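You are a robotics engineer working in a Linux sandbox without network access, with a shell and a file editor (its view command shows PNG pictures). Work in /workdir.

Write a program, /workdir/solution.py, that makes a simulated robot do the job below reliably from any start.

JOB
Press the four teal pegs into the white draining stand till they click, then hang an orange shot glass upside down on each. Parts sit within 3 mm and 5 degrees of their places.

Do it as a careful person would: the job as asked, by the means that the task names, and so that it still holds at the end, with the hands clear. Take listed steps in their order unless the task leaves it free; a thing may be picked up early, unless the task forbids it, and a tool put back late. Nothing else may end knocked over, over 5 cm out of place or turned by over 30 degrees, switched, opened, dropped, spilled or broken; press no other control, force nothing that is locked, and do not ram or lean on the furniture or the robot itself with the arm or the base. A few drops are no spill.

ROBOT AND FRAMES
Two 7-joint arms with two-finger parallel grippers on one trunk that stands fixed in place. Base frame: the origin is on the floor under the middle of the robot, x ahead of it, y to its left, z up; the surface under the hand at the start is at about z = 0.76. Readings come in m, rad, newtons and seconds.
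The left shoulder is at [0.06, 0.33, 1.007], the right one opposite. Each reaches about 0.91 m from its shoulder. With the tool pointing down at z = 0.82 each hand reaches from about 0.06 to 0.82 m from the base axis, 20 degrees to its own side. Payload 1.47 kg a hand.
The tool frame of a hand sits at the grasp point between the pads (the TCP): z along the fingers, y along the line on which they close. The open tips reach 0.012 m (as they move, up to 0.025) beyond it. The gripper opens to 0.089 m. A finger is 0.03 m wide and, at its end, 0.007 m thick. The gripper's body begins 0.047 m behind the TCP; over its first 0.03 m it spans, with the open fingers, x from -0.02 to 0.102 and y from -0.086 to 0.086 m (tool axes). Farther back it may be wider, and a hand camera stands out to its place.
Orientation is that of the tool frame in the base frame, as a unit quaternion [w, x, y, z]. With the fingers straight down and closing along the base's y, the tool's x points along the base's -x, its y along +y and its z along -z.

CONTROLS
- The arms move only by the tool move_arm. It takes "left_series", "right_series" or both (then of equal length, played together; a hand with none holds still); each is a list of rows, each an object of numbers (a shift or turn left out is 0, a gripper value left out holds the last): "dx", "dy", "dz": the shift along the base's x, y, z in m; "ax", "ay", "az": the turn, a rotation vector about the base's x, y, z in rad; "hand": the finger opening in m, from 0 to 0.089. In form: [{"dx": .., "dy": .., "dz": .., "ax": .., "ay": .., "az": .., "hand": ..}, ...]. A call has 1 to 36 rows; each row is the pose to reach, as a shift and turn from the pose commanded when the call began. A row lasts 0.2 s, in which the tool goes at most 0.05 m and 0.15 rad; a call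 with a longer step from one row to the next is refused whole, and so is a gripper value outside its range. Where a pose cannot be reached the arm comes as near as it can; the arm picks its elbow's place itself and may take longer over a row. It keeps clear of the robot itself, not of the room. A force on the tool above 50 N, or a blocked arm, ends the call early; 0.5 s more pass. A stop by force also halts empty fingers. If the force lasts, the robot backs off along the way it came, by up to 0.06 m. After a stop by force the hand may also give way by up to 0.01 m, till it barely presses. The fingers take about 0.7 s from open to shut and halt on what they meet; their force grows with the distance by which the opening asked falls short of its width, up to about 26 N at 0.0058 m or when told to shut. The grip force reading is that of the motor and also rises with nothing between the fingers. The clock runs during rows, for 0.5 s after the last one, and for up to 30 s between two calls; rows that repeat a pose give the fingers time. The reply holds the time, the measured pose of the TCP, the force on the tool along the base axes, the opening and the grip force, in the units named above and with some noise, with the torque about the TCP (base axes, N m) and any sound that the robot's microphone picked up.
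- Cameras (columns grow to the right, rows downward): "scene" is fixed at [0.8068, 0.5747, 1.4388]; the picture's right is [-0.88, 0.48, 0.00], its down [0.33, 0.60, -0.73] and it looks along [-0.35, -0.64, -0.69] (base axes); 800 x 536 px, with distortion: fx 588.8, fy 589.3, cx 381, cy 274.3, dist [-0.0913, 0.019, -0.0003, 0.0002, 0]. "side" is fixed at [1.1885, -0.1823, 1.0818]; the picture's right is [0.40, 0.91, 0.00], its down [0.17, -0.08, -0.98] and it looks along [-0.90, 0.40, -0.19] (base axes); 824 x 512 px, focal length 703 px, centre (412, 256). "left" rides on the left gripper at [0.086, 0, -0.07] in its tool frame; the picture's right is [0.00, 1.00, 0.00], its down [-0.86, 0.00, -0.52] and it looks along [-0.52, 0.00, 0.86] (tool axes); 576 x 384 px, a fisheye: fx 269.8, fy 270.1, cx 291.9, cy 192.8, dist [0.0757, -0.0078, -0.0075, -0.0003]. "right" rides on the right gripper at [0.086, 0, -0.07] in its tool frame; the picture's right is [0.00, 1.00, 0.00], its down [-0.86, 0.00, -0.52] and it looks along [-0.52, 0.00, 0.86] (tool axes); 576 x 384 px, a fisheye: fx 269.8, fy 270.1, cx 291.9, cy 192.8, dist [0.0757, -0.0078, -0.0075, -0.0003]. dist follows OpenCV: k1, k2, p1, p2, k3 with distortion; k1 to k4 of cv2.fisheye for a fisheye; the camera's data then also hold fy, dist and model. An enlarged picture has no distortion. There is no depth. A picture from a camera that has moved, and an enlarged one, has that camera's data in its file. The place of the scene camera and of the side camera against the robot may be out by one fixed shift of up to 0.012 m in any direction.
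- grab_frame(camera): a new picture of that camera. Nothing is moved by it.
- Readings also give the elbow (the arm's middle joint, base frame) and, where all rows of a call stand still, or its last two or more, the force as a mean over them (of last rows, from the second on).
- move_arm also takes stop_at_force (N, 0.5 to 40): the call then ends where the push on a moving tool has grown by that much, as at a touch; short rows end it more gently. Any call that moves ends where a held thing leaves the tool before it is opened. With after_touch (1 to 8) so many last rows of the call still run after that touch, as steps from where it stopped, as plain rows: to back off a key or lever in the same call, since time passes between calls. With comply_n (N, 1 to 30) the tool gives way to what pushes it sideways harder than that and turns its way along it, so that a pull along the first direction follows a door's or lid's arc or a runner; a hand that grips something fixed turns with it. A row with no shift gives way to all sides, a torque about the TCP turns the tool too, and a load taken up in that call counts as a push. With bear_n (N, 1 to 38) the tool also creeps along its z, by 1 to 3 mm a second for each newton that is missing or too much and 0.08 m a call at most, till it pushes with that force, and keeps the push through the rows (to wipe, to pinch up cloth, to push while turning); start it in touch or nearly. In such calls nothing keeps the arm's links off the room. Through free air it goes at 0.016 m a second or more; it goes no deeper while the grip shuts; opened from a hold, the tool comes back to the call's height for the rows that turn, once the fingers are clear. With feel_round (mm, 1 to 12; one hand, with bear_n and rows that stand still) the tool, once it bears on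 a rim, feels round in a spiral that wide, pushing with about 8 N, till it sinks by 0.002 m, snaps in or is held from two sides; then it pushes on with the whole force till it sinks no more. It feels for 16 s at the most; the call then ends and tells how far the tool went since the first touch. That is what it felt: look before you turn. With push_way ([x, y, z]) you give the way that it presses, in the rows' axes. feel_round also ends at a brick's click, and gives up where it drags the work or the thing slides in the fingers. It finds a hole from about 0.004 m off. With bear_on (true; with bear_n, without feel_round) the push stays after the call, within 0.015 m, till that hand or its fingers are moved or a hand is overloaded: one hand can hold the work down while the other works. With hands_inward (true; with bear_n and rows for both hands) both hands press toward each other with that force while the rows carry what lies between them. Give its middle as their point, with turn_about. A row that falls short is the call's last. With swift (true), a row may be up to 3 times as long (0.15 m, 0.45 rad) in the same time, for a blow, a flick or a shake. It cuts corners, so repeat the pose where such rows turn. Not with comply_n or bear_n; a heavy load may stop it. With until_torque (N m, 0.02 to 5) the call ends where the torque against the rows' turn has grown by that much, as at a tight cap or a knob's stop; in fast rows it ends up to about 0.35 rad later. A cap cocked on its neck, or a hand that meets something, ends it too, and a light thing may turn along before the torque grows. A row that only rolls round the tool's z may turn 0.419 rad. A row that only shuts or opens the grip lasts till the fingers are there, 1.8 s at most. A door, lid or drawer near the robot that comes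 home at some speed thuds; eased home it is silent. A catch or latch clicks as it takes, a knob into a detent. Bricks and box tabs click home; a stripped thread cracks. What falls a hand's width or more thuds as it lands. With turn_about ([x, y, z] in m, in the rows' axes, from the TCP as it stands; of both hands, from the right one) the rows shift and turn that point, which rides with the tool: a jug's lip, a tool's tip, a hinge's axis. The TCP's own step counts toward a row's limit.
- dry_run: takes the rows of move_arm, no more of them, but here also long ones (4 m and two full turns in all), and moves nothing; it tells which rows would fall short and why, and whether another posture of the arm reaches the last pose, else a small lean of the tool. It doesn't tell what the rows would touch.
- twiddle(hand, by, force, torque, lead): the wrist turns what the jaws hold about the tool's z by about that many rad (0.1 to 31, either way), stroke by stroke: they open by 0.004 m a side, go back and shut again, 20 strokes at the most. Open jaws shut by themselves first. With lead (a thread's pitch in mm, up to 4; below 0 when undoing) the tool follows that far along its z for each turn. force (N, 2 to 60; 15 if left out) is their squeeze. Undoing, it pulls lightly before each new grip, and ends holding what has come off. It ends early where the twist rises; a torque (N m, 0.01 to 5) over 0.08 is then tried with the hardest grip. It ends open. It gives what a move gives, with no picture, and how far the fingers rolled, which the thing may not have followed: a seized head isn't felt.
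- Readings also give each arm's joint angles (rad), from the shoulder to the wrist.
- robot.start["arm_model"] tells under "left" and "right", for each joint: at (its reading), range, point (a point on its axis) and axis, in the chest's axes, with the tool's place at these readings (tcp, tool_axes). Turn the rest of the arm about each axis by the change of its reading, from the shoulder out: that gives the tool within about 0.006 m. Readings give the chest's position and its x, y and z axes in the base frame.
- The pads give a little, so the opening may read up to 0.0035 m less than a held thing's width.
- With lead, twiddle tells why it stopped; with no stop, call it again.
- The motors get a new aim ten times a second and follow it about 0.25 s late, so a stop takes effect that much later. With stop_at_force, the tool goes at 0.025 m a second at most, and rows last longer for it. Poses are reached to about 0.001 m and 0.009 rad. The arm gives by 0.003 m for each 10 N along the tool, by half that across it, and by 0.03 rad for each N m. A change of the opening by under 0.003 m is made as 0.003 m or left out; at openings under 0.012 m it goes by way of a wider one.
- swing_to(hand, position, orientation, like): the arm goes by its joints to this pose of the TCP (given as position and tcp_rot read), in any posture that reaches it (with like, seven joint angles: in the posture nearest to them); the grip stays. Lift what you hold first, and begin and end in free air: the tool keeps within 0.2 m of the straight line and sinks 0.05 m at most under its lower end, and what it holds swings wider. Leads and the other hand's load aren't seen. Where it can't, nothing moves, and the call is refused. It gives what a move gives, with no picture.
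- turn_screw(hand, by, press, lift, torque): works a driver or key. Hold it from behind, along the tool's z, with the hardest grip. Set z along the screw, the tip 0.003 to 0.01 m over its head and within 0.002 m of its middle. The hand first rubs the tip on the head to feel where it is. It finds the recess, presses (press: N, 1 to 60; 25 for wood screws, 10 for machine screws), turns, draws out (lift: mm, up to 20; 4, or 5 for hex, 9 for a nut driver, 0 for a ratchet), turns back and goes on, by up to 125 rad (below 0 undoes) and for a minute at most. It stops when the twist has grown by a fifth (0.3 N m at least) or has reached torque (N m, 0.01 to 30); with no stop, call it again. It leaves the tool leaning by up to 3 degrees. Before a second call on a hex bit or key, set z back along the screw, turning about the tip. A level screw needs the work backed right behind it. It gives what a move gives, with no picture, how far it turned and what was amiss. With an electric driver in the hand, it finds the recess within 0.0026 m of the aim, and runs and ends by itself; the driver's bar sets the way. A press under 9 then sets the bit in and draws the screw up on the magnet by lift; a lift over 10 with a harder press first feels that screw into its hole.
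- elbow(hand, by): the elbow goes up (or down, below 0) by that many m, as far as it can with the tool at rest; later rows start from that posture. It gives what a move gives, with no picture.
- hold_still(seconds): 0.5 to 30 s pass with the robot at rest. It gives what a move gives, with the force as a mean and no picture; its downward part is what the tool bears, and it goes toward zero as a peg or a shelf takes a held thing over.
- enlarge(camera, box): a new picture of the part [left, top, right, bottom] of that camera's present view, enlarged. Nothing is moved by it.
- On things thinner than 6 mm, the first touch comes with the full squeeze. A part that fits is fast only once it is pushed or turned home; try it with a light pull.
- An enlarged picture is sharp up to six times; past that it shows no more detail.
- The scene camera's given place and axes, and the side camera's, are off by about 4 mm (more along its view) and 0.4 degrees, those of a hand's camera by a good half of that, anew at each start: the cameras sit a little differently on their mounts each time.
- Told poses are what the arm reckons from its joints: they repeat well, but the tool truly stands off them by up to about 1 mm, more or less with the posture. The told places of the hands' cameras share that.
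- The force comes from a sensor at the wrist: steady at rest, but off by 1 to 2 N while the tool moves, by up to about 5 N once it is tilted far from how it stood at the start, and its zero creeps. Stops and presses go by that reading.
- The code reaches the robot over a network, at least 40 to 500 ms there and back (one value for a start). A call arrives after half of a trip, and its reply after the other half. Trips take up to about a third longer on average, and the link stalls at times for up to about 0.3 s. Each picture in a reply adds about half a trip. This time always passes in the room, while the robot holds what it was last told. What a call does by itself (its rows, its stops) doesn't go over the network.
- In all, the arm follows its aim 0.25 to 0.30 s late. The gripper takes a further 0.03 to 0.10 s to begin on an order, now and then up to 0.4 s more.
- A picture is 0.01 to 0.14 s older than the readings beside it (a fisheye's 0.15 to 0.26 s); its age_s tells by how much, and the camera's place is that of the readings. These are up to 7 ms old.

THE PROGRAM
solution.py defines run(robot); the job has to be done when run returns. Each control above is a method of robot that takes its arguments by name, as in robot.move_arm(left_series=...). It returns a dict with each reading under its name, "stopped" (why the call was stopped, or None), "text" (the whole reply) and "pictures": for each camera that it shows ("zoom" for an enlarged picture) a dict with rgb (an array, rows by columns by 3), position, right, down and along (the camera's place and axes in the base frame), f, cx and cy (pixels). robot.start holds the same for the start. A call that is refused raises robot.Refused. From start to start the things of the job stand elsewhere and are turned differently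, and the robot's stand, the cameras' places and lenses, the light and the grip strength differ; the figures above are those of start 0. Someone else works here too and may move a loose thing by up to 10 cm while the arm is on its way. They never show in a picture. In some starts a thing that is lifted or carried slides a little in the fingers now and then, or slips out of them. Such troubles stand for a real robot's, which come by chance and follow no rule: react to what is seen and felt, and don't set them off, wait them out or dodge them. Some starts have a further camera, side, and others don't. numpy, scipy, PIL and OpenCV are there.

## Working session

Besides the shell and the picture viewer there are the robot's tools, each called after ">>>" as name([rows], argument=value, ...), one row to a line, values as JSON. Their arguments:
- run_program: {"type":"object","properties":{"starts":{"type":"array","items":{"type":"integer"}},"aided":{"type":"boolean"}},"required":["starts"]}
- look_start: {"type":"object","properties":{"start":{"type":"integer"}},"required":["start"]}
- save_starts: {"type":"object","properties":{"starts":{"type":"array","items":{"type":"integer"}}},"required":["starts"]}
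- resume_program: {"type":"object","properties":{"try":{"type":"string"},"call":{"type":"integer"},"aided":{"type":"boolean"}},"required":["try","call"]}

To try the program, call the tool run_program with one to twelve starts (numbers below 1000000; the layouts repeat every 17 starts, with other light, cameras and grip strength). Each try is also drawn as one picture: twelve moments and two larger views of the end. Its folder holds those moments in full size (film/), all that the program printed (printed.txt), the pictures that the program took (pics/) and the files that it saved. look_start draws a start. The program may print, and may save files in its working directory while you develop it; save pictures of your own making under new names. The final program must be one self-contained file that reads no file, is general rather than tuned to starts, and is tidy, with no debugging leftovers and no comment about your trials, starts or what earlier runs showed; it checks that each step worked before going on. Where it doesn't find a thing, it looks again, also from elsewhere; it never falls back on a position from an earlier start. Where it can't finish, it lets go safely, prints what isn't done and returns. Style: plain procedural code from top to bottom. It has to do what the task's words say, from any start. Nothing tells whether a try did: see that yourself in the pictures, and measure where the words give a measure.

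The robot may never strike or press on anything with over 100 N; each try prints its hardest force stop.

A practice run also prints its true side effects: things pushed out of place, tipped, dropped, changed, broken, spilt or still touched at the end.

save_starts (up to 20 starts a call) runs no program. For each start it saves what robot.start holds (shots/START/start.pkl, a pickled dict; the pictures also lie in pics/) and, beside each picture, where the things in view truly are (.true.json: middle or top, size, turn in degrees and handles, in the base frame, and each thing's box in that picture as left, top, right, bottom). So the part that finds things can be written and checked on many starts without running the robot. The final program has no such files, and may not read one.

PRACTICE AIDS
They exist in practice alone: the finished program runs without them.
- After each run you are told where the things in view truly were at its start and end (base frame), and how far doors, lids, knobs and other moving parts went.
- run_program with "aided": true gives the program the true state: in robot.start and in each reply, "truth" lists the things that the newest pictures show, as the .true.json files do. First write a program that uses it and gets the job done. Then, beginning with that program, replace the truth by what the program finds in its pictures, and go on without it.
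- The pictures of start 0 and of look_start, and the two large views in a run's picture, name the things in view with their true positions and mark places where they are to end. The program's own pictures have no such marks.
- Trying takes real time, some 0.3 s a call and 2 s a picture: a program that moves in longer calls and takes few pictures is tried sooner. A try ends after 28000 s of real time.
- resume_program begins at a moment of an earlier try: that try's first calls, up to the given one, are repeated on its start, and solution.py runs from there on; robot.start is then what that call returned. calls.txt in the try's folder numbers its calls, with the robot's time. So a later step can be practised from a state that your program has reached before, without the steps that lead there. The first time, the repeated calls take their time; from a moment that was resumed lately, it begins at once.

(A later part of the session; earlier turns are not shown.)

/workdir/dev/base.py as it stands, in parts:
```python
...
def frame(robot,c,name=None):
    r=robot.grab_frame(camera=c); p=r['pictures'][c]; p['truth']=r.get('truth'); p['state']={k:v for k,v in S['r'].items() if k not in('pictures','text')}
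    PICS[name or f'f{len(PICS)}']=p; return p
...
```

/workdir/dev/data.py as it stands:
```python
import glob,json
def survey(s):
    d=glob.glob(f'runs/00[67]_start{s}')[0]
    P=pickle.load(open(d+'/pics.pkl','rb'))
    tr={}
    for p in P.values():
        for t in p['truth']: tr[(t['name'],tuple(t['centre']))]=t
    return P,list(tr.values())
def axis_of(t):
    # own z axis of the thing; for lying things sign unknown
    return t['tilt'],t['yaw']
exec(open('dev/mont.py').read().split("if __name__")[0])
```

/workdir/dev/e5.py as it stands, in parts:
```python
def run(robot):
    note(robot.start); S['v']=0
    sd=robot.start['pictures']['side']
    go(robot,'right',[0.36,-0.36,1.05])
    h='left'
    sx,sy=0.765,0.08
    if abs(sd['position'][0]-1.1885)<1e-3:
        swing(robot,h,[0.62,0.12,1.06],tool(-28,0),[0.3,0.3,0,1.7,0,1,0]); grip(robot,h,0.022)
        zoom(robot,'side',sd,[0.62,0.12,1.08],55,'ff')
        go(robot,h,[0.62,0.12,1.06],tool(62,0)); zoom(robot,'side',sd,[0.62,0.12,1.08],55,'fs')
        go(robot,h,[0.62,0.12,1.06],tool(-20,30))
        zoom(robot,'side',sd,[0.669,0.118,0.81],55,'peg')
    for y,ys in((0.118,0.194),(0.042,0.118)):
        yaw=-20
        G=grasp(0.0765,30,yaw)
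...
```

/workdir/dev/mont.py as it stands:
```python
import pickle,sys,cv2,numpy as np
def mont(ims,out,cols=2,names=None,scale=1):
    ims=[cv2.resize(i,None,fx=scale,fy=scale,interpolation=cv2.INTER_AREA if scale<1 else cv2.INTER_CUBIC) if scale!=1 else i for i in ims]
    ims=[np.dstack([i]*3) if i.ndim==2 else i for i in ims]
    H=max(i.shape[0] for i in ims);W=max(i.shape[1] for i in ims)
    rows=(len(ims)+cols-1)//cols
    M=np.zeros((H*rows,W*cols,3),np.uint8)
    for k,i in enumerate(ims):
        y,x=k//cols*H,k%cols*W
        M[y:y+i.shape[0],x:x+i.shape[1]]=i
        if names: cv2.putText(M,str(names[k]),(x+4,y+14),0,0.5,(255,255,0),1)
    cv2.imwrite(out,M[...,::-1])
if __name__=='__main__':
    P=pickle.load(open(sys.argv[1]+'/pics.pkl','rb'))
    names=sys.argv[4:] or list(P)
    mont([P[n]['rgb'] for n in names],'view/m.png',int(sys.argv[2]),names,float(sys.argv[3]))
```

View /workdir/view/m.png

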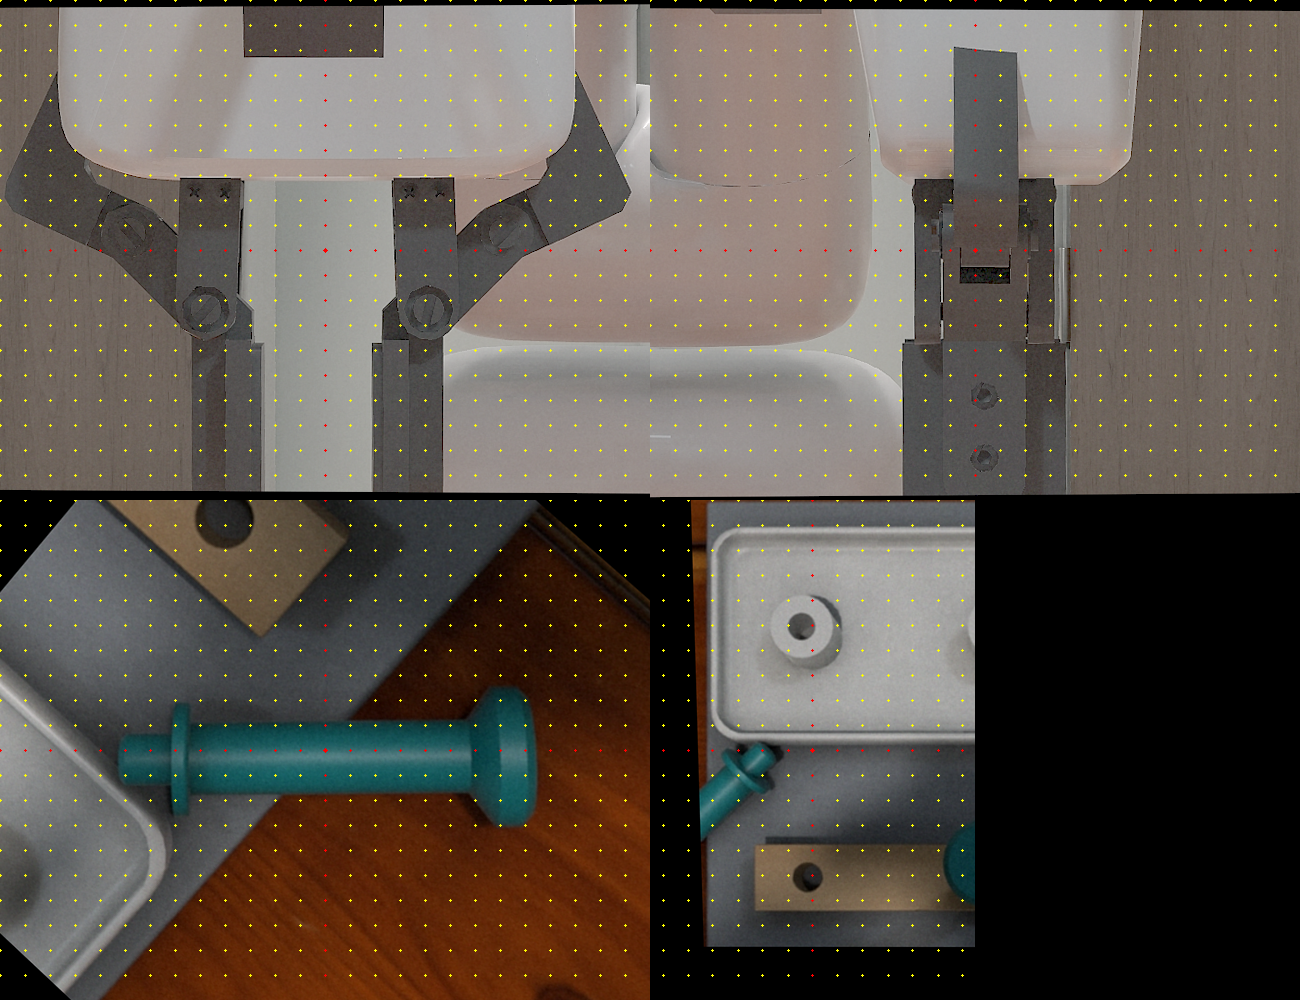

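```bash
cd /workdir; mkdir -p src; cat > src/1_geom.py <<'E'
"""Press four pegs into the draining stand, then hang a shot glass upside down on each.

Poses are 4 x 4 matrices in the base frame. A peg's or a glass's own frame has its origin at the end that
is lowest when the job is done (the peg's tip, the glass's mouth) and its z along the axis.
"""
import itertools

import cv2
import numpy as np
from scipy.ndimage import maximum_filter
from scipy.optimize import least_squares
from scipy.spatial.transform import Rotation

HANDS = ("left", "right")
SIDE = {"left": 1.0, "right": -1.0}
OTHER = {"left": "right", "right": "left"}
X, Y, Z = np.eye(3)

TABLE = 0.76
BOARD_TOP = TABLE + 0.009
BOARD_HALF = (0.135, 0.16)
STRIP = (-0.034, -0.008, -0.135, 0.135, 0.0, 0.013)
TRAY = (-0.042, 0.042, -0.152, 0.152, -0.02, -0.007)
SOCKETS = np.array([[0.0, y, 0.0] for y in (-0.114, -0.038, 0.038, 0.114)])
SOCKET_TOP = BOARD_TOP + 0.02
SPIGOT = 0.011
GLASS_DEPTH = 0.0555
LENGTH = {"peg": 0.081, "glass": 0.064}
CYLINDERS = {
    "peg": [(0.0, 0.011, 0.005), (0.011, 0.014, 0.011), (0.014, 0.071, 0.007), (0.071, 0.081, 0.0135)],
    "glass": [(0.0, 0.021, 0.023), (0.021, 0.043, 0.0217), (0.043, 0.064, 0.0204)],
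}
WIDE_OPEN = 0.089
CAMERA_AT = np.array([0.086, 0.0, -0.07])
CAMERA_DOWN = 31.3


class Setback(Exception):
    """A step did not work out; the table has to be looked over before going on."""


# ---------------------------------------------------------------- poses

def unit(v):
    return np.asarray(v, float) / np.linalg.norm(v)


def turn(vector):
    return Rotation.from_rotvec(vector).as_matrix()


def turn_of(matrix):
    return Rotation.from_matrix(matrix).as_rotvec()


def pose_of(position, rotation=np.eye(3)):
    pose = np.eye(4)
    pose[:3, :3], pose[:3, 3] = rotation, position
    return pose


def shifted(pose, by):
    return pose_of(pose[:3, 3] + by, pose[:3, :3])


def place(pose, points):
    """Points of the pose's frame in the frame outside it."""
    return np.asarray(points) @ pose[:3, :3].T + pose[:3, 3]


def local(pose, points):
    """Points of the outer frame in the pose's own frame."""
    return (np.asarray(points) - pose[:3, 3]) @ pose[:3, :3]


def along(position, axis):
    """A pose with its z along the axis and, unless that is upright, its x as far up as it goes."""
    axis = unit(axis)
    up = Z if abs(axis[2]) < 0.9 else X
    x = unit(up - axis * (up @ axis))
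    return pose_of(position, np.c_[x, np.cross(axis, x), axis])


def pointing(heading, lean):
    """The tool pointing down and by `lean` toward `heading` (degrees), its camera on the upper side."""
    return turn(np.radians(heading) * Z) @ turn(-np.radians(lean) * Y) @ np.diag([1.0, -1.0, -1.0])


def middle(kind, pose):
    return place(pose, LENGTH.get(kind, 0.0) / 2 * Z)


def angle(a, b):
    return np.degrees(np.arccos(np.clip(unit(a) @ unit(b), -1, 1)))


# ---------------------------------------------------------------- the hand's shape

def reach_of_tips(width):
    return np.sqrt(0.055 ** 2 - (width / 2 - 0.009) ** 2) - 0.03


def hand_boxes(width):
    """Boxes (x0, x1, y0, y1, z0, z1) in the tool frame; the first eleven can show in the hand's camera."""
    e, h = reach_of_tips(width), width / 2
    finger = [(-0.016, 0.016, h, h + 0.007, e - 0.04, e),
              (-0.009, 0.009, h + 0.007, h + 0.014, e - 0.042, e - 0.007),
              (-0.015, 0.015, h, h + 0.02, e - 0.075, e - 0.04),
              (-0.009, 0.009, h + 0.014, h + 0.035, e - 0.075, e - 0.044),
              (-0.007, 0.007, h + 0.02, 0.055 + 0.35 * width, e - 0.1, e - 0.057)]
    mirrored = [(x0, x1, -y1, -y0, z0, z1) for x0, x1, y0, y1, z0, z1 in finger]
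    return np.array(finger + mirrored + [(-0.02, 0.028, -0.052, 0.052, -0.077, -0.047),
                                         (-0.038, 0.038, -0.052, 0.052, -0.15, -0.077),
                                         (-0.057, -0.03, -0.02, 0.02, -0.122, -0.082),
                                         (0.07, 0.108, -0.014, 0.014, -0.105, -0.068),
                                         (0.03, 0.08, -0.007, 0.007, -0.13, -0.09),
                                         (-0.042, 0.042, -0.055, 0.055, -0.29, -0.15)])


def box_points(box, spacing):
    """Points on the faces of a box."""
    ticks = [np.linspace(a, b, int(np.ceil((b - a) / spacing)) + 1) for a, b in np.reshape(box, (3, 2))]
    points = np.stack(np.meshgrid(*ticks), -1).reshape(-1, 3)
    return points[(points[:, [0, 0, 1, 1, 2, 2]] == np.asarray(box)).any(1)]


def box_distance(points, box):
    low, high = np.reshape(box, (3, 2)).T
    out = np.maximum(low - points, points - high)
    return np.linalg.norm(np.maximum(out, 0), axis=-1) + np.minimum(out.max(-1), 0)


def solid_distance(points, cylinders):
    radius, height = np.hypot(points[..., 0], points[..., 1]), points[..., 2]
    nearest = np.inf
    for low, high, r in cylinders:
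        a, b = radius - r, np.maximum(low - height, height - high)
        nearest = np.minimum(nearest, np.hypot(np.maximum(a, 0), np.maximum(b, 0)) + np.minimum(np.maximum(a, b), 0))
    return nearest


E
cat > src/2_vision.py <<'E'
# ---------------------------------------------------------------- pictures

def make_view(picture, hand, tool, width):
    """An enlarged picture of a hand's camera, with a mask of what the hand does not hide."""
    told = pose_of(picture["position"], np.c_[picture["right"], picture["down"], picture["along"]])
    view = {"rgb": np.asarray(picture["rgb"]), "hand": hand, "tool": tool, "told": told, "camera": told,
            "f": picture["f"], "centre": np.array([picture["cx"], picture["cy"]]), "maps": {}}
    free = np.zeros(view["rgb"].shape[:2], np.uint8)
    free[3:-3, 3:-3] = 1
    for box in hand_boxes(width)[:11] + 0.002 * np.array([-1, 1] * 3):
        corners = project(view, place(tool, box_points(box, 1.0)))
        cv2.fillConvexPoly(free, cv2.convexHull(np.clip(corners, -2e4, 2e4).astype(np.int32)), 0)
    view["free"] = free
    return view


def remount(view, error):
    """Apply a camera's mounting error (shift and turn, in its own axes) to the view."""
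    view["camera"] = view["told"] @ pose_of(error[:3], turn(error[3:]))
    return view


def project(view, points):
    p = local(view["camera"], points)
    return view["centre"] + view["f"] * p[..., :2] / np.maximum(p[..., 2:], 1e-3)


def sight_lines(view, pixels):
    p = (np.asarray(pixels, float) - view["centre"]) / view["f"]
    return np.concatenate([p, np.ones_like(p[..., :1])], -1) @ view["camera"][:3, :3].T


def pixel_values(image, pixels):
    """The image at the nearest pixels; the border's value outside it."""
    u = np.clip(np.rint(pixels[..., 0]), 0, image.shape[1] - 1).astype(int)
    v = np.clip(np.rint(pixels[..., 1]), 0, image.shape[0] - 1).astype(int)
    return image[v, u]


def shows(view, points):
    return pixel_values(view["free"], project(view, points)) > 0


def tealness(view):
    r, g, b = cv2.split(cv2.GaussianBlur(view["rgb"].astype(np.float32), (0, 0), 0.8))
    return np.clip((np.minimum(g, b) - r) / (np.maximum(g, b) + 15), 0.06, 0.45)


def edge_map(view, sort, blur=0):
    """How clear and how directed the edges are: cosine and sine of twice their normal's angle, as bytes."""
    if (sort, blur) not in view["maps"]:
        if blur:
            edges = cv2.GaussianBlur(edge_map(view, sort), (0, 0), blur)
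        else:
            image = tealness(view) if sort == "teal" else np.log(view["rgb"].astype(np.float32) + 20)
            image = cv2.GaussianBlur(image, (0, 0), 0.7 if sort == "sharp" else 1.0)
            gx, gy = (np.atleast_3d(cv2.Sobel(image, cv2.CV_32F, *d)) / 8 for d in ((1, 0), (0, 1)))
            tensor = np.dstack([(gx * gx - gy * gy).sum(2), (2 * gx * gy).sum(2), (gx * gx + gy * gy).sum(2)])
            tensor = cv2.GaussianBlur(tensor, (0, 0), 0.8 if sort == "sharp" else 1.2)
            least = {"faint": 0.008, "sharp": 0.04, "teal": 0.05}[sort]
            grain = max(4 * np.median(tensor[::4, ::4, 2]), least ** 2)
            edges = tensor[..., :2] / (tensor[..., 2:] + grain) * view["free"][..., None]
            edges = np.rint(128 + 127 * edges).astype(np.uint8)
        view["maps"][sort, blur] = edges
    return view["maps"][sort, blur]


# ---------------------------------------------------------------- outlines and how they fit the pictures

def circle(centre, radius, count):
    """Rows of a point and the outline's direction there."""
    t = np.arange(count) * 2 * np.pi / count
    c, s = np.cos(t), np.sin(t)
    return np.c_[centre + radius * np.c_[c, s, 0 * t], -s, c, 0 * t]


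def line(a, b, count):
    a, b = np.array(a), np.array(b)
    return np.c_[a + np.outer((np.arange(count) + 0.5) / count, b - a), np.tile(unit(b - a), (count, 1))]


def rectangle(x0, x1, y0, y1, z, spacing):
    corners = np.array([[x0, y0, z], [x1, y0, z], [x1, y1, z], [x0, y1, z]])
    return np.vstack([line(a, b, int(np.linalg.norm(b - a) / spacing)) for a, b in zip(corners, np.roll(corners, 1, 0))])


CURVES = {
    "board": np.vstack([rectangle(-BOARD_HALF[0], BOARD_HALF[0], -BOARD_HALF[1], BOARD_HALF[1], 0.0, 0.008),
                        rectangle(*STRIP[:4], STRIP[5], 0.008)]),
    "stand": np.vstack([circle(p, r, 20) for p in SOCKETS for r in (0.0051, 0.0123)]
                       + [rectangle(*TRAY[:4], TRAY[5], 0.006)]),
    "socket": np.vstack([circle(0 * Z, 0.0051, 40), circle(0 * Z, 0.0123, 40)]),
    "peg": np.vstack([circle(0.0005 * Z, 0.0046, 12), circle(0.011 * Z, 0.0108, 48), circle(0.0138 * Z, 0.0108, 48),
                      circle(0.075 * Z, 0.0135, 48), circle(0.0795 * Z, 0.0135, 48), circle(0.081 * Z, 0.012, 48)]),
    "glass": np.vstack([circle(0 * Z, 0.0223, 48), circle(0.064 * Z, 0.0187, 32), circle(0.0565 * Z, 0.0187, 16)]),
}
FLANKS = {"peg": [(0.001, 0.0047, 0.011, 0.0047, 4), (0.014, 0.007, 0.07, 0.007, 20)],
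          "glass": [(0.0, 0.0227, 0.064, 0.0187, 28)]}
PEG_PROFILE = np.array([(0.0, 0.0047), (0.0109, 0.0047), (0.011, 0.0108), (0.0138, 0.0108), (0.0139, 0.007),
                        (0.07, 0.007), (0.075, 0.0135), (0.0795, 0.0135), (0.081, 0.012)])


def outline(kind, pose, eye):
    """Points and directions of the thing's outline as seen from the eye, in the base frame."""
    eye = local(pose, eye)
    rows = [CURVES[kind]]
    for s0, r0, s1, r1, count in FLANKS.get(kind, ()):
        cosine = (r0 + (r1 - r0) / (s1 - s0) * (eye[2] - s0)) / (np.hypot(eye[0], eye[1]) + 1e-9)
        for sign in (-1, 1) if abs(cosine) < 1 else ():
            out = turn((np.arctan2(eye[1], eye[0]) + sign * np.arccos(cosine)) * Z) @ X
            rows.append(line(r0 * out + s0 * Z, r1 * out + s1 * Z, count))
    rows = np.vstack(rows)
    if kind == "peg":
        sight = eye - rows[:, :3]
        sight /= np.linalg.norm(sight, axis=1, keepdims=True)
        p = rows[:, None, :3] + np.arange(-0.085, 0.085, 0.001)[:, None] * sight[:, None]
        radius = np.interp(p[..., 2], *PEG_PROFILE.T, left=0, right=0)
        rows = rows[(np.hypot(p[..., 0], p[..., 1]) > radius - 0.0002).all(1)]
    return place(pose, rows[:, :3]), rows[:, 3:] @ pose[:3, :3].T


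def moved(kind, pose, twist):
    """The pose shifted by twist[:3] and turned about the thing's middle by twist[3:]."""
    centre, rotation = middle(kind, pose), turn(twist[3:])
    return pose_of(centre + twist[:3] + rotation @ (pose[:3, 3] - centre), rotation @ pose[:3, :3])


def freedom(shifts=(), turns=()):
    """The ways in which a fit may move a thing: vectors as long as the range to search."""
    return np.array([np.r_[v, 0, 0, 0] for v in shifts] + [np.r_[0, 0, 0, v] for v in turns])


def on_table(shift, degrees=0.0):
    return freedom([shift * X, shift * Y], [np.radians(degrees) * Z] if degrees else [])


def any_way(pose, shift, degrees):
    return freedom(shift * np.eye(3), np.radians(degrees) * pose[:3, :2].T)


def agreement(views, kind, pose, sort, ways, trials):
    """For each trial (a mix of the ways) how well edges lie along the outline, and how much of it is in view."""
    total, count = np.zeros(len(trials)), 0
    for view in views:
        points, directions = outline(kind, pose, view["camera"][:3, 3])
        seen = shows(view, points)
        if seen.sum() < 5:
            continue
        count += seen.mean()
        points, directions = points[seen], directions[seen]
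        pixels = project(view, points)
        tangent = project(view, points + 1e-4 * directions) - pixels
        twice = 2 * np.arctan2(tangent[:, 0], -tangent[:, 1])
        arms = points - middle(kind, pose)
        slopes = np.array([project(view, points + 0.1 * (w[:3] + np.cross(w[3:], arms))) - pixels for w in ways]) * 10
        offsets = (trials @ slopes.reshape(len(ways), -1)).reshape(len(trials), -1, 2)
        spread = np.abs(offsets[:40]).mean()
        edges = edge_map(view, sort, 0 if spread < 2.5 else 2 if spread < 7 else 5)
        found = cv2.remap(edges, (pixels + offsets).astype(np.float32), None, cv2.INTER_LINEAR, borderValue=(128, 128))
        normals = np.c_[np.cos(twice), np.sin(twice)].ravel()
        total += (found.reshape(len(trials), -1) - 128.0) @ normals / 127 / len(seen)
    return total / max(count, 0.3), count


def match(views, kind, pose, sort):
    """How well the thing at this pose agrees with the views (up to 1), and in how many views' worth it lies."""
    score, count = agreement(views, kind, pose, sort, on_table(0.001), np.zeros((1, 2)))
    return score[0], count


def fit(views, kind, pose, sort, ways, rounds=6):
    """Move the thing in the given ways till its outline lies on the edges; gives the pose and its match."""
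    random = np.random.default_rng(0)
    for k in range(rounds):
        trials = random.uniform(-1, 1, (30 * len(ways) ** 2, len(ways))) * 0.6 ** k
        trials[0] = 0
        score, _ = agreement(views, kind, pose, sort, ways, trials)
        best = np.argsort(-score)[:len(ways)]
        near = np.abs(trials[best] - trials[best[0]]).max(1) < 0.6 ** (k + 1)
        pose = moved(kind, pose, trials[best[near]].mean(0) @ ways)
    return pose, match(views, kind, pose, sort)[0]


def best_views(views, kind, pose, count=7):
    """The views that show most of the thing, the nearer ones first."""
    points = place(pose, CURVES[kind][::3, :3])
    worth = [shows(v, points).mean() - np.linalg.norm(v["camera"][:3, 3] - pose[:3, 3]) for v in views]
    return [views[i] for i in np.argsort(worth)[::-1][:count] if shows(views[i], points).any()]


# ---------------------------------------------------------------- finding things

AREA = np.array([[0.2, -0.6], [1.0, 0.65]])


def likely_places(views, kind, rest, height, headings, cell, count):
    """Slide and turn the outline of the thing, resting as in `rest`, over the edges on the plane at `height`."""
    size = tuple(int(n) for n in (AREA[1] - AREA[0]) / cell)
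    summed, weight = np.zeros(size[::-1], np.complex64), np.zeros(size[::-1], np.float32)
    for view in views:
        camera = view["camera"]
        plane = camera[:3, :3].T @ np.c_[cell * X, cell * Y, np.r_[AREA[0], height] - camera[:3, 3]]
        to_pixels = np.c_[np.diag([view["f"], view["f"], 0])[:, :2], np.r_[view["centre"], 1]] @ plane
        edges, free = (cv2.warpPerspective(image, to_pixels, size, flags=cv2.INTER_LINEAR | cv2.WARP_INVERSE_MAP)
                       for image in (edge_map(view, "faint", 2), view["free"]))
        free = cv2.erode(free, np.ones((3, 3)))
        edges = (edges.astype(np.float32) - 128) / 127
        summed += free * (edges[..., 0] - 1j * edges[..., 1]) * np.exp(2j * np.arctan2(camera[1, 0], camera[0, 0]))
        weight += free
    summed /= weight + 0.7
    parts = np.ascontiguousarray(summed.real), np.ascontiguousarray(summed.imag)
    best, best_heading = np.full(size[::-1], -1.0), np.zeros(size[::-1])
    for heading in headings:
        pose = moved(kind, rest, np.r_[0, 0, 0, np.radians(heading) * Z])
        points, directions = outline(kind, pose, middle(kind, pose) + 10 * Z)
        near = np.abs(points[:, 2] - height) < 0.014
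        cells = np.rint((points[near] - middle(kind, pose))[:, :2] / cell).astype(int)
        twice = 2 * np.arctan2(directions[near, 0], -directions[near, 1])
        half, score = np.abs(cells).max(), 0
        for part, share in zip(parts, (np.cos(twice), np.sin(twice))):
            kernel = np.zeros((2 * half + 1, 2 * half + 1), np.float32)
            np.add.at(kernel, (cells[:, 1] + half, cells[:, 0] + half), share / len(share))
            score = score + cv2.filter2D(part, -1, kernel, borderType=cv2.BORDER_CONSTANT)
        best_heading[score > best] = heading
        best = np.maximum(best, score)
    rows, columns = np.nonzero(best == maximum_filter(best, int(0.02 / cell)))
    poses = []
    for i in np.argsort(-best[rows, columns])[:count]:
        shift = AREA[0] + cell * np.array([columns[i], rows[i]]) - middle(kind, rest)[:2]
        poses.append(moved(kind, rest, np.r_[shift, 0, np.radians(best_heading[rows[i], columns[i]]) * Z]))
    return poses


def find_flat(views, kind, height, headings):
    """The board or the stand: its pose and its match."""
    guesses = likely_places(views, kind, pose_of(height * Z), height, headings, 0.003, 3)
    return max((fit(views, kind, pose, "faint", on_table(0.005, 2.5)) for pose in guesses), key=lambda f: f[1])


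def camera_errors(views, stand):
    """Both cameras' mounting errors, from where the sockets show in views from many sides."""
    sightings = []
    for view, socket in itertools.product(views, SOCKETS):
        pose = pose_of(place(stand, socket))
        if shows(view, place(pose, CURVES["socket"][:, :3])).all():
            pose, score = fit([view], "socket", pose, "sharp", on_table(0.006), 8)
            if score > 0.25:
                sightings.append((view, socket, project(view, pose[:3, 3])))

    def misses(guess):
        pose = moved("stand", stand, np.r_[guess[12:14], 0, guess[14] * Z])
        out = [guess[:12] / np.tile([0.002] * 3 + [0.004] * 3, 2)]
        for view, socket, pixel in sightings:
            error = guess[6 * HANDS.index(view["hand"]):][:6]
            out.append((project(remount(dict(view), error), place(pose, socket)) - pixel) / 1.5)
        return np.concatenate(out)

    solved = least_squares(misses, np.zeros(15), loss="soft_l1", x_scale=0.001).x
    return {"left": solved[:6], "right": solved[6:12]}


def peg_cores(views):
    """Points that lie deep inside something teal in the views that show them."""
    points, depths = [np.zeros((0, 3))], []
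    for view in views:
        teal = cv2.morphologyEx((tealness(view) > 0.22).astype(np.uint8), cv2.MORPH_CLOSE, np.ones((5, 5)))
        depth = cv2.distanceTransform(teal | (1 - view["free"]), cv2.DIST_L2, 5) * teal / view["f"]
        depths.append(depth)
        eye = view["camera"][:3, 3]
        rows, columns = np.nonzero(depth[::4, ::4] * (eye[2] - TABLE) > 0.0045)
        sight = sight_lines(view, 4 * np.c_[columns, rows])
        for z in np.arange(TABLE + 0.008, TABLE + 0.105, 0.002):
            points.append(eye + sight * (z - eye[2]) / sight[:, 2:])
    cells = np.rint((np.vstack(points) + 4) / 0.002).astype(np.int64)
    points = cells[np.unique(cells @ [1, 2 ** 14, 2 ** 28], return_index=True)[1]] * 0.002 - 4
    votes = {}
    for view, depth in zip(views, depths):
        pixels = project(view, points)
        seen = pixel_values(view["free"], pixels) > 0
        deep = pixel_values(depth, pixels) * local(view["camera"], points)[:, 2] > 0.004
        eye = tuple(view["told"][:3, 3].round(2))
        votes[eye] = np.maximum(votes.get(eye, 0), seen * (1 + deep))
    yes, no = (sum(v == mark for v in votes.values()) for mark in (2, 1))
    return points[(yes >= 2) & (no <= yes // 4)]


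def find_pegs(views):
    points, random, pegs = peg_cores(views), np.random.default_rng(0), []
    for _ in range(12):
        if len(points) < 40:
            break
        best = np.zeros(len(points), bool)
        for a in points[random.integers(len(points), size=150)]:
            gap = np.linalg.norm(points - a, axis=1)
            partners = points[(gap > 0.025) & (gap < 0.07)]
            if len(partners):
                b = partners[random.integers(len(partners))]
                p = local(along((a + b) / 2, b - a), points)
                core = (np.hypot(p[:, 0], p[:, 1]) < 0.004) & (np.abs(p[:, 2]) < 0.05)
                best = core if core.sum() > best.sum() else best
        if best.sum() < 30:
            break
        centre = points[best].mean(0)
        axis = np.linalg.svd(points[best] - centre, full_matrices=False)[2][0]
        fits = []
        for up in (axis, -axis):
            pose = along(centre + up * (((points[best] - centre) @ up).max() - 0.078), up)
            ways = np.vstack([any_way(pose, 0.003, 5), freedom([0.007 * up])])
            fits.append(fit(best_views(views, "peg", pose), "peg", pose, "teal", ways, 7))
        pose, score = max(fits, key=lambda f: f[1])
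        taken = best
        if score > 0.2:
            pegs.append({"kind": "peg", "pose": pose, "score": score})
            taken = best | (solid_distance(local(pose, points), CYLINDERS["peg"]) < 0.005)
        points = points[~taken]
    return pegs


def find_glasses(views):
    rests = []
    for floor in (BOARD_TOP, TABLE):
        rests += [(along((floor + 0.064) * Z, -Z), floor + 0.064, [0], 6),
                  (along(floor * Z, Z), floor + 0.064, [0], 2),
                  (along((floor + 0.023) * Z, [1, 0, -0.0625]), floor + 0.021, range(0, 180, 6), 6)]
    found = []
    for rest, height, headings, count in rests:
        lying = len(headings) > 1
        for pose in likely_places(views, "glass", rest, height, headings, 0.0015, count):
            near = best_views(views, "glass", pose)
            for start in [pose] + lying * [moved("glass", pose, np.r_[0, 0, 0, np.pi * Z])]:
                pose, score = fit(near, "glass", start, "faint", on_table(0.005, 8 * lying), 5)
                found.append({"kind": "glass", "pose": pose, "score": score, "count": match(near, "glass", pose, "faint")[1]})
    glasses = []
    for glass in sorted(found, key=lambda g: -g["score"]):
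        if all(np.linalg.norm(middle("glass", glass["pose"]) - middle("glass", g["pose"])) > 0.038 for g in glasses):
            glasses.append(glass)
    return glasses


E
cat > dev/lib.py <<'E'
import glob,pickle,time,sys
for _f in sorted(glob.glob('src/*.py')): exec(compile(open(_f).read(),_f,'exec'))
np.set_printoptions(precision=4, suppress=True, linewidth=170)
exec(open('dev/data.py').read())
def q2m(q): return Rotation.from_quat([q[1],q[2],q[3],q[0]]).as_matrix()
def old_view(p,h=None):
    h=h or p['hand']; s=p['state']
    return make_view(p,h,pose_of(s[h+'_position'],q2m(s[h+'_tcp_rot'])),s[h+'_width'])
def draw(view,items,scale=1):
    im=view['rgb'].copy()
    if scale!=1: im=cv2.resize(im,None,fx=scale,fy=scale,interpolation=cv2.INTER_CUBIC)
    for kind,pose,*c in items:
        pts,_=outline(kind,pose,view['camera'][:3,3])
        for u,v in (project(view,pts)+0.5)*scale-0.5:
            if 0<=u<im.shape[1] and 0<=v<im.shape[0]: cv2.circle(im,(int(round(u)),int(round(v))),1,c[0] if c else (255,0,255),-1)
    return im
E
cat > dev/t6.py <<'E'
exec(open('dev/lib.py').read())
for s in map(int,sys.argv[1:]):
    P,tr=survey(s); t0=time.time()
    views=[old_view(p) for n,p in P.items() if '_' in n]
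    st,sc=find_flat(views,'stand',SOCKET_TOP,range(-90,90,3)); err=camera_errors(views,st)
    for v in views: remount(v,err[v['hand']])
    st,sc2=fit(views,'stand',st,'sharp',on_table(0.003,1))
    bd,sb=find_flat(views,'board',BOARD_TOP,range(-180,180,3)); t1=time.time()
    T={t['name']:np.array(t['centre']) for t in tr}
    print('==',s,'stand',((st[:3,3]-T['white draining stand'])[:2]*1000).round(1),round(np.degrees(turn_of(st[:3,:3])[2]),1),round(sc,2),round(sc2,2),'board',((bd[:3,3]-T['grey work board'])[:2]*1000).round(1),round(np.degrees(turn_of(bd[:3,:3])[2]),1),round(sb,2),'err',(err['left']*1000).round(1),(err['right']*1000).round(1))
    pegs=find_pegs(views); t2=time.time(); gl=find_glasses(views); t3=time.time()
    for name,L in(('teal peg',pegs),('orange shot glass',gl[:7])):
        out=[]
        for g in L:
            m=middle(g['kind'],g['pose']); t=min((t for t in tr if t['name']==name),key=lambda t:np.linalg.norm(m-t['centre']))
            d=(m-t['centre'])*1000; tilt=angle(g['pose'][:3,2]*(1 if g['kind']=='peg' else -1),Z)
            out.append(f"{g['score']:.2f}"+(f"{d.round().astype(int)}t{tilt:.0f}/{t['tilt']}" if np.linalg.norm(d)<20 else f"FALSE{m.round(2)}t{tilt:.0f}n{g.get('count',0):.1f}"))
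        print('  ',' '.join(out))
    print('   time %.1f %.1f %.1f'%(t1-t0,t2-t1,t3-t2))
E
python3 dev/t6.py 0 12 14
```

```text
== 0 stand [ 2.6 -0.2] -0.0 0.58 0.77 board [ 2.3 -0.4] 0.0 0.77 err [-0.3 -2.4  2.5  0.7 -0.9 -0.5] [-0.9  0.9  3.8 -3.3  0.3 -1.6]
   0.58[3 0 0]t0/0 0.58[3 0 0]t0/0 0.40[ 3 -1  0]t96/96 0.64[ 2 -1  0]t0/0
   0.71[ 2 -1  0]t0/0 0.70[3 0 0]t0/0 0.56FALSE[ 0.95 -0.12  0.79]t86n0.8 0.47[1 0 0]t86/87 0.47[2 0 0]t86/86 0.32FALSE[ 0.77 -0.11  0.79]t86n2.2 0.27FALSE[ 0.61 -0.15  0.8 ]t0n2.7
   time 2.5 2.0 3.6
== 12 stand [-0.5  0.2] 0.1 0.55 0.75 board [-0.5  0.4] 0.1 0.82 err [ 1.8 -0.1  0.5 -0.7  0.7  3.4] [-0.8 -1.4 -1.   1.8 -0.3 -3.7]
   0.62[0 0 0]t0/0 0.64[0 0 0]t1/0 0.49[-1  0  0]t91/90 0.58[-1  1  1]t87/88 0.25[ 4 -1  9]t179/0
   0.75[-1  0  0]t0/0 0.73[0 0 0]t0/0 0.69[0 0 0]t0/0 0.57FALSE[ 0.9  -0.22  0.79]t86n0.9 0.50[0 0 0]t86/86 0.32FALSE[ 0.72 -0.21  0.79]t86n2.2 0.29FALSE[0.72 0.17 0.78]t86n3.0
   time 2.6 2.0 3.6
== 14 stand [ 0.6 -0.3] -0.1 0.68 0.81 board [0.3 0.2] 0.1 0.82 err [ 0.5 -0.9  0.7  0.8  0.8  3.4] [-1.4  0.2  0.2 -0.7 -0.7 -2.4]
   0.61[ 1 -1  0]t0/0 0.51[1 0 0]t87/88 0.46[1 0 0]t88/88 0.27[ 15 -11   4]t29/0 0.64[ 1 -1 -1]t0/0
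   0.77[0 0 0]t0/0 0.76[0 0 0]t0/0 0.70[0 0 0]t0/0 0.53[0 1 0]t86/86 0.50FALSE[ 0.94 -0.27  0.79]t86n0.9 0.33FALSE[0.58 0.34 0.79]t86n0.9 0.32FALSE[ 0.77 -0.26  0.79]t86n2.2
   time 2.4 2.5 3.2
```

```bash
cd /workdir && ls -la . src dev runs && cat src/1_geom.py
```

```text
.:
total 48
drwxr-xr-x  9 agent agent 4096 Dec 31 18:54 .
drwxr-xr-x 22 root  root  4096 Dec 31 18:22 ..
drwxr-xr-x  2 agent agent 4096 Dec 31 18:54 dev
drwxr-xr-x  2 agent agent 4096 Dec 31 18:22 pics
drwxr-xr-x 22 agent agent 4096 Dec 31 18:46 runs
drwxr-xr-x 19 agent agent 4096 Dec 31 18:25 shots
-rw-r--r--  1 agent agent 9481 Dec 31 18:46 solution.py
drwxr-xr-x  2 agent agent 4096 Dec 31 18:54 src
drwxr-xr-x  3 agent agent 4096 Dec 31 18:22 start0
drwxr-xr-x  2 agent agent 4096 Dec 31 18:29 view

dev:
total 76
drwxr-xr-x 2 agent agent 4096 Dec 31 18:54 .
drwxr-xr-x 9 agent agent 4096 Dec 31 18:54 ..
-rw-r--r-- 1 agent agent 7084 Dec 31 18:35 base.py
-rw-r--r-- 1 agent agent  416 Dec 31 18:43 data.py
-rw-r--r-- 1 agent agent 1402 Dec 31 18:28 e1.py
-rw-r--r-- 1 agent agent 3650 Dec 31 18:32 e2.py
-rw-r--r-- 1 agent agent 1847 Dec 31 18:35 e3.py
-rw-r--r-- 1 agent agent 1057 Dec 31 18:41 e4.py
-rw-r--r-- 1 agent agent 2397 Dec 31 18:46 e5.py
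-rw-r--r-- 1 agent agent  853 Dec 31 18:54 lib.py
-rw-r--r-- 1 agent agent  844 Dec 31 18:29 mont.py
-rw-r--r-- 1 agent agent  519 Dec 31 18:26 summ.py
-rw-r--r-- 1 agent agent  917 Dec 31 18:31 t1.py
-rw-r--r-- 1 agent agent 1136 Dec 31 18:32 t2.py
-rw-r--r-- 1 agent agent  799 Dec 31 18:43 t3.py
-rw-r--r-- 1 agent agent  979 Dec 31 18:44 t4.py
-rw-r--r-- 1 agent agent 1315 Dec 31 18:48 t5.py
-rw-r--r-- 1 agent agent 1492 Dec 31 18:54 t6.py

runs:
total 88
drwxr-xr-x 22 agent agent 4096 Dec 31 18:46 .
drwxr-xr-x  9 agent agent 4096 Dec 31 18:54 ..
drwxr-xr-x  3 agent agent 4096 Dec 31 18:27 002_start9
drwxr-xr-x  4 agent agent 4096 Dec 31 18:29 003_start0
drwxr-xr-x  4 agent agent 4096 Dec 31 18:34 004_start7
drwxr-xr-x  4 agent agent 4096 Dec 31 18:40 005_start7
drwxr-xr-x  4 agent agent 4096 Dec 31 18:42 006_start0
drwxr-xr-x  4 agent agent 4096 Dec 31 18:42 006_start1
drwxr-xr-x  4 agent agent 4096 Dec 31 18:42 006_start2
drwxr-xr-x  4 agent agent 4096 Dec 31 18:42 006_start3
drwxr-xr-x  4 agent agent 4096 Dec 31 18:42 006_start4
drwxr-xr-x  4 agent agent 4096 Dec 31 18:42 006_start5
drwxr-xr-x  4 agent agent 4096 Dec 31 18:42 006_start6
drwxr-xr-x  4 agent agent 4096 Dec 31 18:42 006_start7
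drwxr-xr-x  4 agent agent 4096 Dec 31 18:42 006_start8
drwxr-xr-x  4 agent agent 4096 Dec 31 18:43 007_start10
drwxr-xr-x  4 agent agent 4096 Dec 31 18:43 007_start12
drwxr-xr-x  4 agent agent 4096 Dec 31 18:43 007_start13
drwxr-xr-x  4 agent agent 4096 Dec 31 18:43 007_start14
drwxr-xr-x  4 agent agent 4096 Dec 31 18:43 007_start15
drwxr-xr-x  4 agent agent 4096 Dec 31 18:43 007_start16
drwxr-xr-x  4 agent agent 4096 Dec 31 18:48 008_start0

src:
total 36
drwxr-xr-x 2 agent agent  4096 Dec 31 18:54 .
drwxr-xr-x 9 agent agent  4096 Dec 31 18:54 ..
-rw-r--r-- 1 agent agent  5052 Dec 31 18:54 1_geom.py
-rw-r--r-- 1 agent agent 17247 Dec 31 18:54 2_vision.py
"""Press four pegs into the draining stand, then hang a shot glass upside down on each.

Poses are 4 x 4 matrices in the base frame. A peg's or a glass's own frame has its origin at the end that
is lowest when the job is done (the peg's tip, the glass's mouth) and its z along the axis.
"""
import itertools

import cv2
import numpy as np
from scipy.ndimage import maximum_filter
from scipy.optimize import least_squares
from scipy.spatial.transform import Rotation

HANDS = ("left", "right")
SIDE = {"left": 1.0, "right": -1.0}
OTHER = {"left": "right", "right": "left"}
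X, Y, Z = np.eye(3)

TABLE = 0.76
BOARD_TOP = TABLE + 0.009
BOARD_HALF = (0.135, 0.16)
STRIP = (-0.034, -0.008, -0.135, 0.135, 0.0, 0.013)
TRAY = (-0.042, 0.042, -0.152, 0.152, -0.02, -0.007)
SOCKETS = np.array([[0.0, y, 0.0] for y in (-0.114, -0.038, 0.038, 0.114)])
SOCKET_TOP = BOARD_TOP + 0.02
SPIGOT = 0.011
GLASS_DEPTH = 0.0555
LENGTH = {"peg": 0.081, "glass": 0.064}
CYLINDERS = {
    "peg": [(0.0, 0.011, 0.005), (0.011, 0.014, 0.011), (0.014, 0.071, 0.007), (0.071, 0.081, 0.0135)],
    "glass": [(0.0, 0.021, 0.023), (0.021, 0.043, 0.0217), (0.043, 0.064, 0.0204)],
}
WIDE_OPEN = 0.089
CAMERA_AT = np.array([0.086, 0.0, -0.07])
CAMERA_DOWN = 31.3


class Setback(Exception):
    """A step did not work out; the table has to be looked over before going on."""


# ---------------------------------------------------------------- poses

def unit(v):
    return np.asarray(v, float) / np.linalg.norm(v)


def turn(vector):
    return Rotation.from_rotvec(vector).as_matrix()


def turn_of(matrix):
    return Rotation.from_matrix(matrix).as_rotvec()


def pose_of(position, rotation=np.eye(3)):
    pose = np.eye(4)
    pose[:3, :3], pose[:3, 3] = rotation, position
    return pose


def shifted(pose, by):
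    return pose_of(pose[:3, 3] + by, pose[:3, :3])


def place(pose, points):
    """Points of the pose's frame in the frame outside it."""
    return np.asarray(points) @ pose[:3, :3].T + pose[:3, 3]


def local(pose, points):
    """Points of the outer frame in the pose's own frame."""
    return (np.asarray(points) - pose[:3, 3]) @ pose[:3, :3]


def along(position, axis):
    """A pose with its z along the axis and, unless that is upright, its x as far up as it goes."""
    axis = unit(axis)
    up = Z if abs(axis[2]) < 0.9 else X
    x = unit(up - axis * (up @ axis))
    return pose_of(position, np.c_[x, np.cross(axis, x), axis])


def pointing(heading, lean):
    """The tool pointing down and by `lean` toward `heading` (degrees), its camera on the upper side."""
    return turn(np.radians(heading) * Z) @ turn(-np.radians(lean) * Y) @ np.diag([1.0, -1.0, -1.0])


def middle(kind, pose):
    return place(pose, LENGTH.get(kind, 0.0) / 2 * Z)


def angle(a, b):
    return np.degrees(np.arccos(np.clip(unit(a) @ unit(b), -1, 1)))


# ---------------------------------------------------------------- the hand's shape

def reach_of_tips(width):
    return np.sqrt(0.055 ** 2 - (width / 2 - 0.009) ** 2) - 0.03


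def hand_boxes(width):
    """Boxes (x0, x1, y0, y1, z0, z1) in the tool frame; the first eleven can show in the hand's camera."""
    e, h = reach_of_tips(width), width / 2
    finger = [(-0.016, 0.016, h, h + 0.007, e - 0.04, e),
              (-0.009, 0.009, h + 0.007, h + 0.014, e - 0.042, e - 0.007),
              (-0.015, 0.015, h, h + 0.02, e - 0.075, e - 0.04),
              (-0.009, 0.009, h + 0.014, h + 0.035, e - 0.075, e - 0.044),
              (-0.007, 0.007, h + 0.02, 0.055 + 0.35 * width, e - 0.1, e - 0.057)]
    mirrored = [(x0, x1, -y1, -y0, z0, z1) for x0, x1, y0, y1, z0, z1 in finger]
    return np.array(finger + mirrored + [(-0.02, 0.028, -0.052, 0.052, -0.077, -0.047),
                                         (-0.038, 0.038, -0.052, 0.052, -0.15, -0.077),
                                         (-0.057, -0.03, -0.02, 0.02, -0.122, -0.082),
                                         (0.07, 0.108, -0.014, 0.014, -0.105, -0.068),
                                         (0.03, 0.08, -0.007, 0.007, -0.13, -0.09),
                                         (-0.042, 0.042, -0.055, 0.055, -0.29, -0.15)])


def box_points(box, spacing):
    """Points on the faces of a box."""
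    ticks = [np.linspace(a, b, int(np.ceil((b - a) / spacing)) + 1) for a, b in np.reshape(box, (3, 2))]
    points = np.stack(np.meshgrid(*ticks), -1).reshape(-1, 3)
    return points[(points[:, [0, 0, 1, 1, 2, 2]] == np.asarray(box)).any(1)]


def box_distance(points, box):
    low, high = np.reshape(box, (3, 2)).T
    out = np.maximum(low - points, points - high)
    return np.linalg.norm(np.maximum(out, 0), axis=-1) + np.minimum(out.max(-1), 0)


def solid_distance(points, cylinders):
    radius, height = np.hypot(points[..., 0], points[..., 1]), points[..., 2]
    nearest = np.inf
    for low, high, r in cylinders:
        a, b = radius - r, np.maximum(low - height, height - high)
        nearest = np.minimum(nearest, np.hypot(np.maximum(a, 0), np.maximum(b, 0)) + np.minimum(np.maximum(a, b), 0))
    return nearest
```

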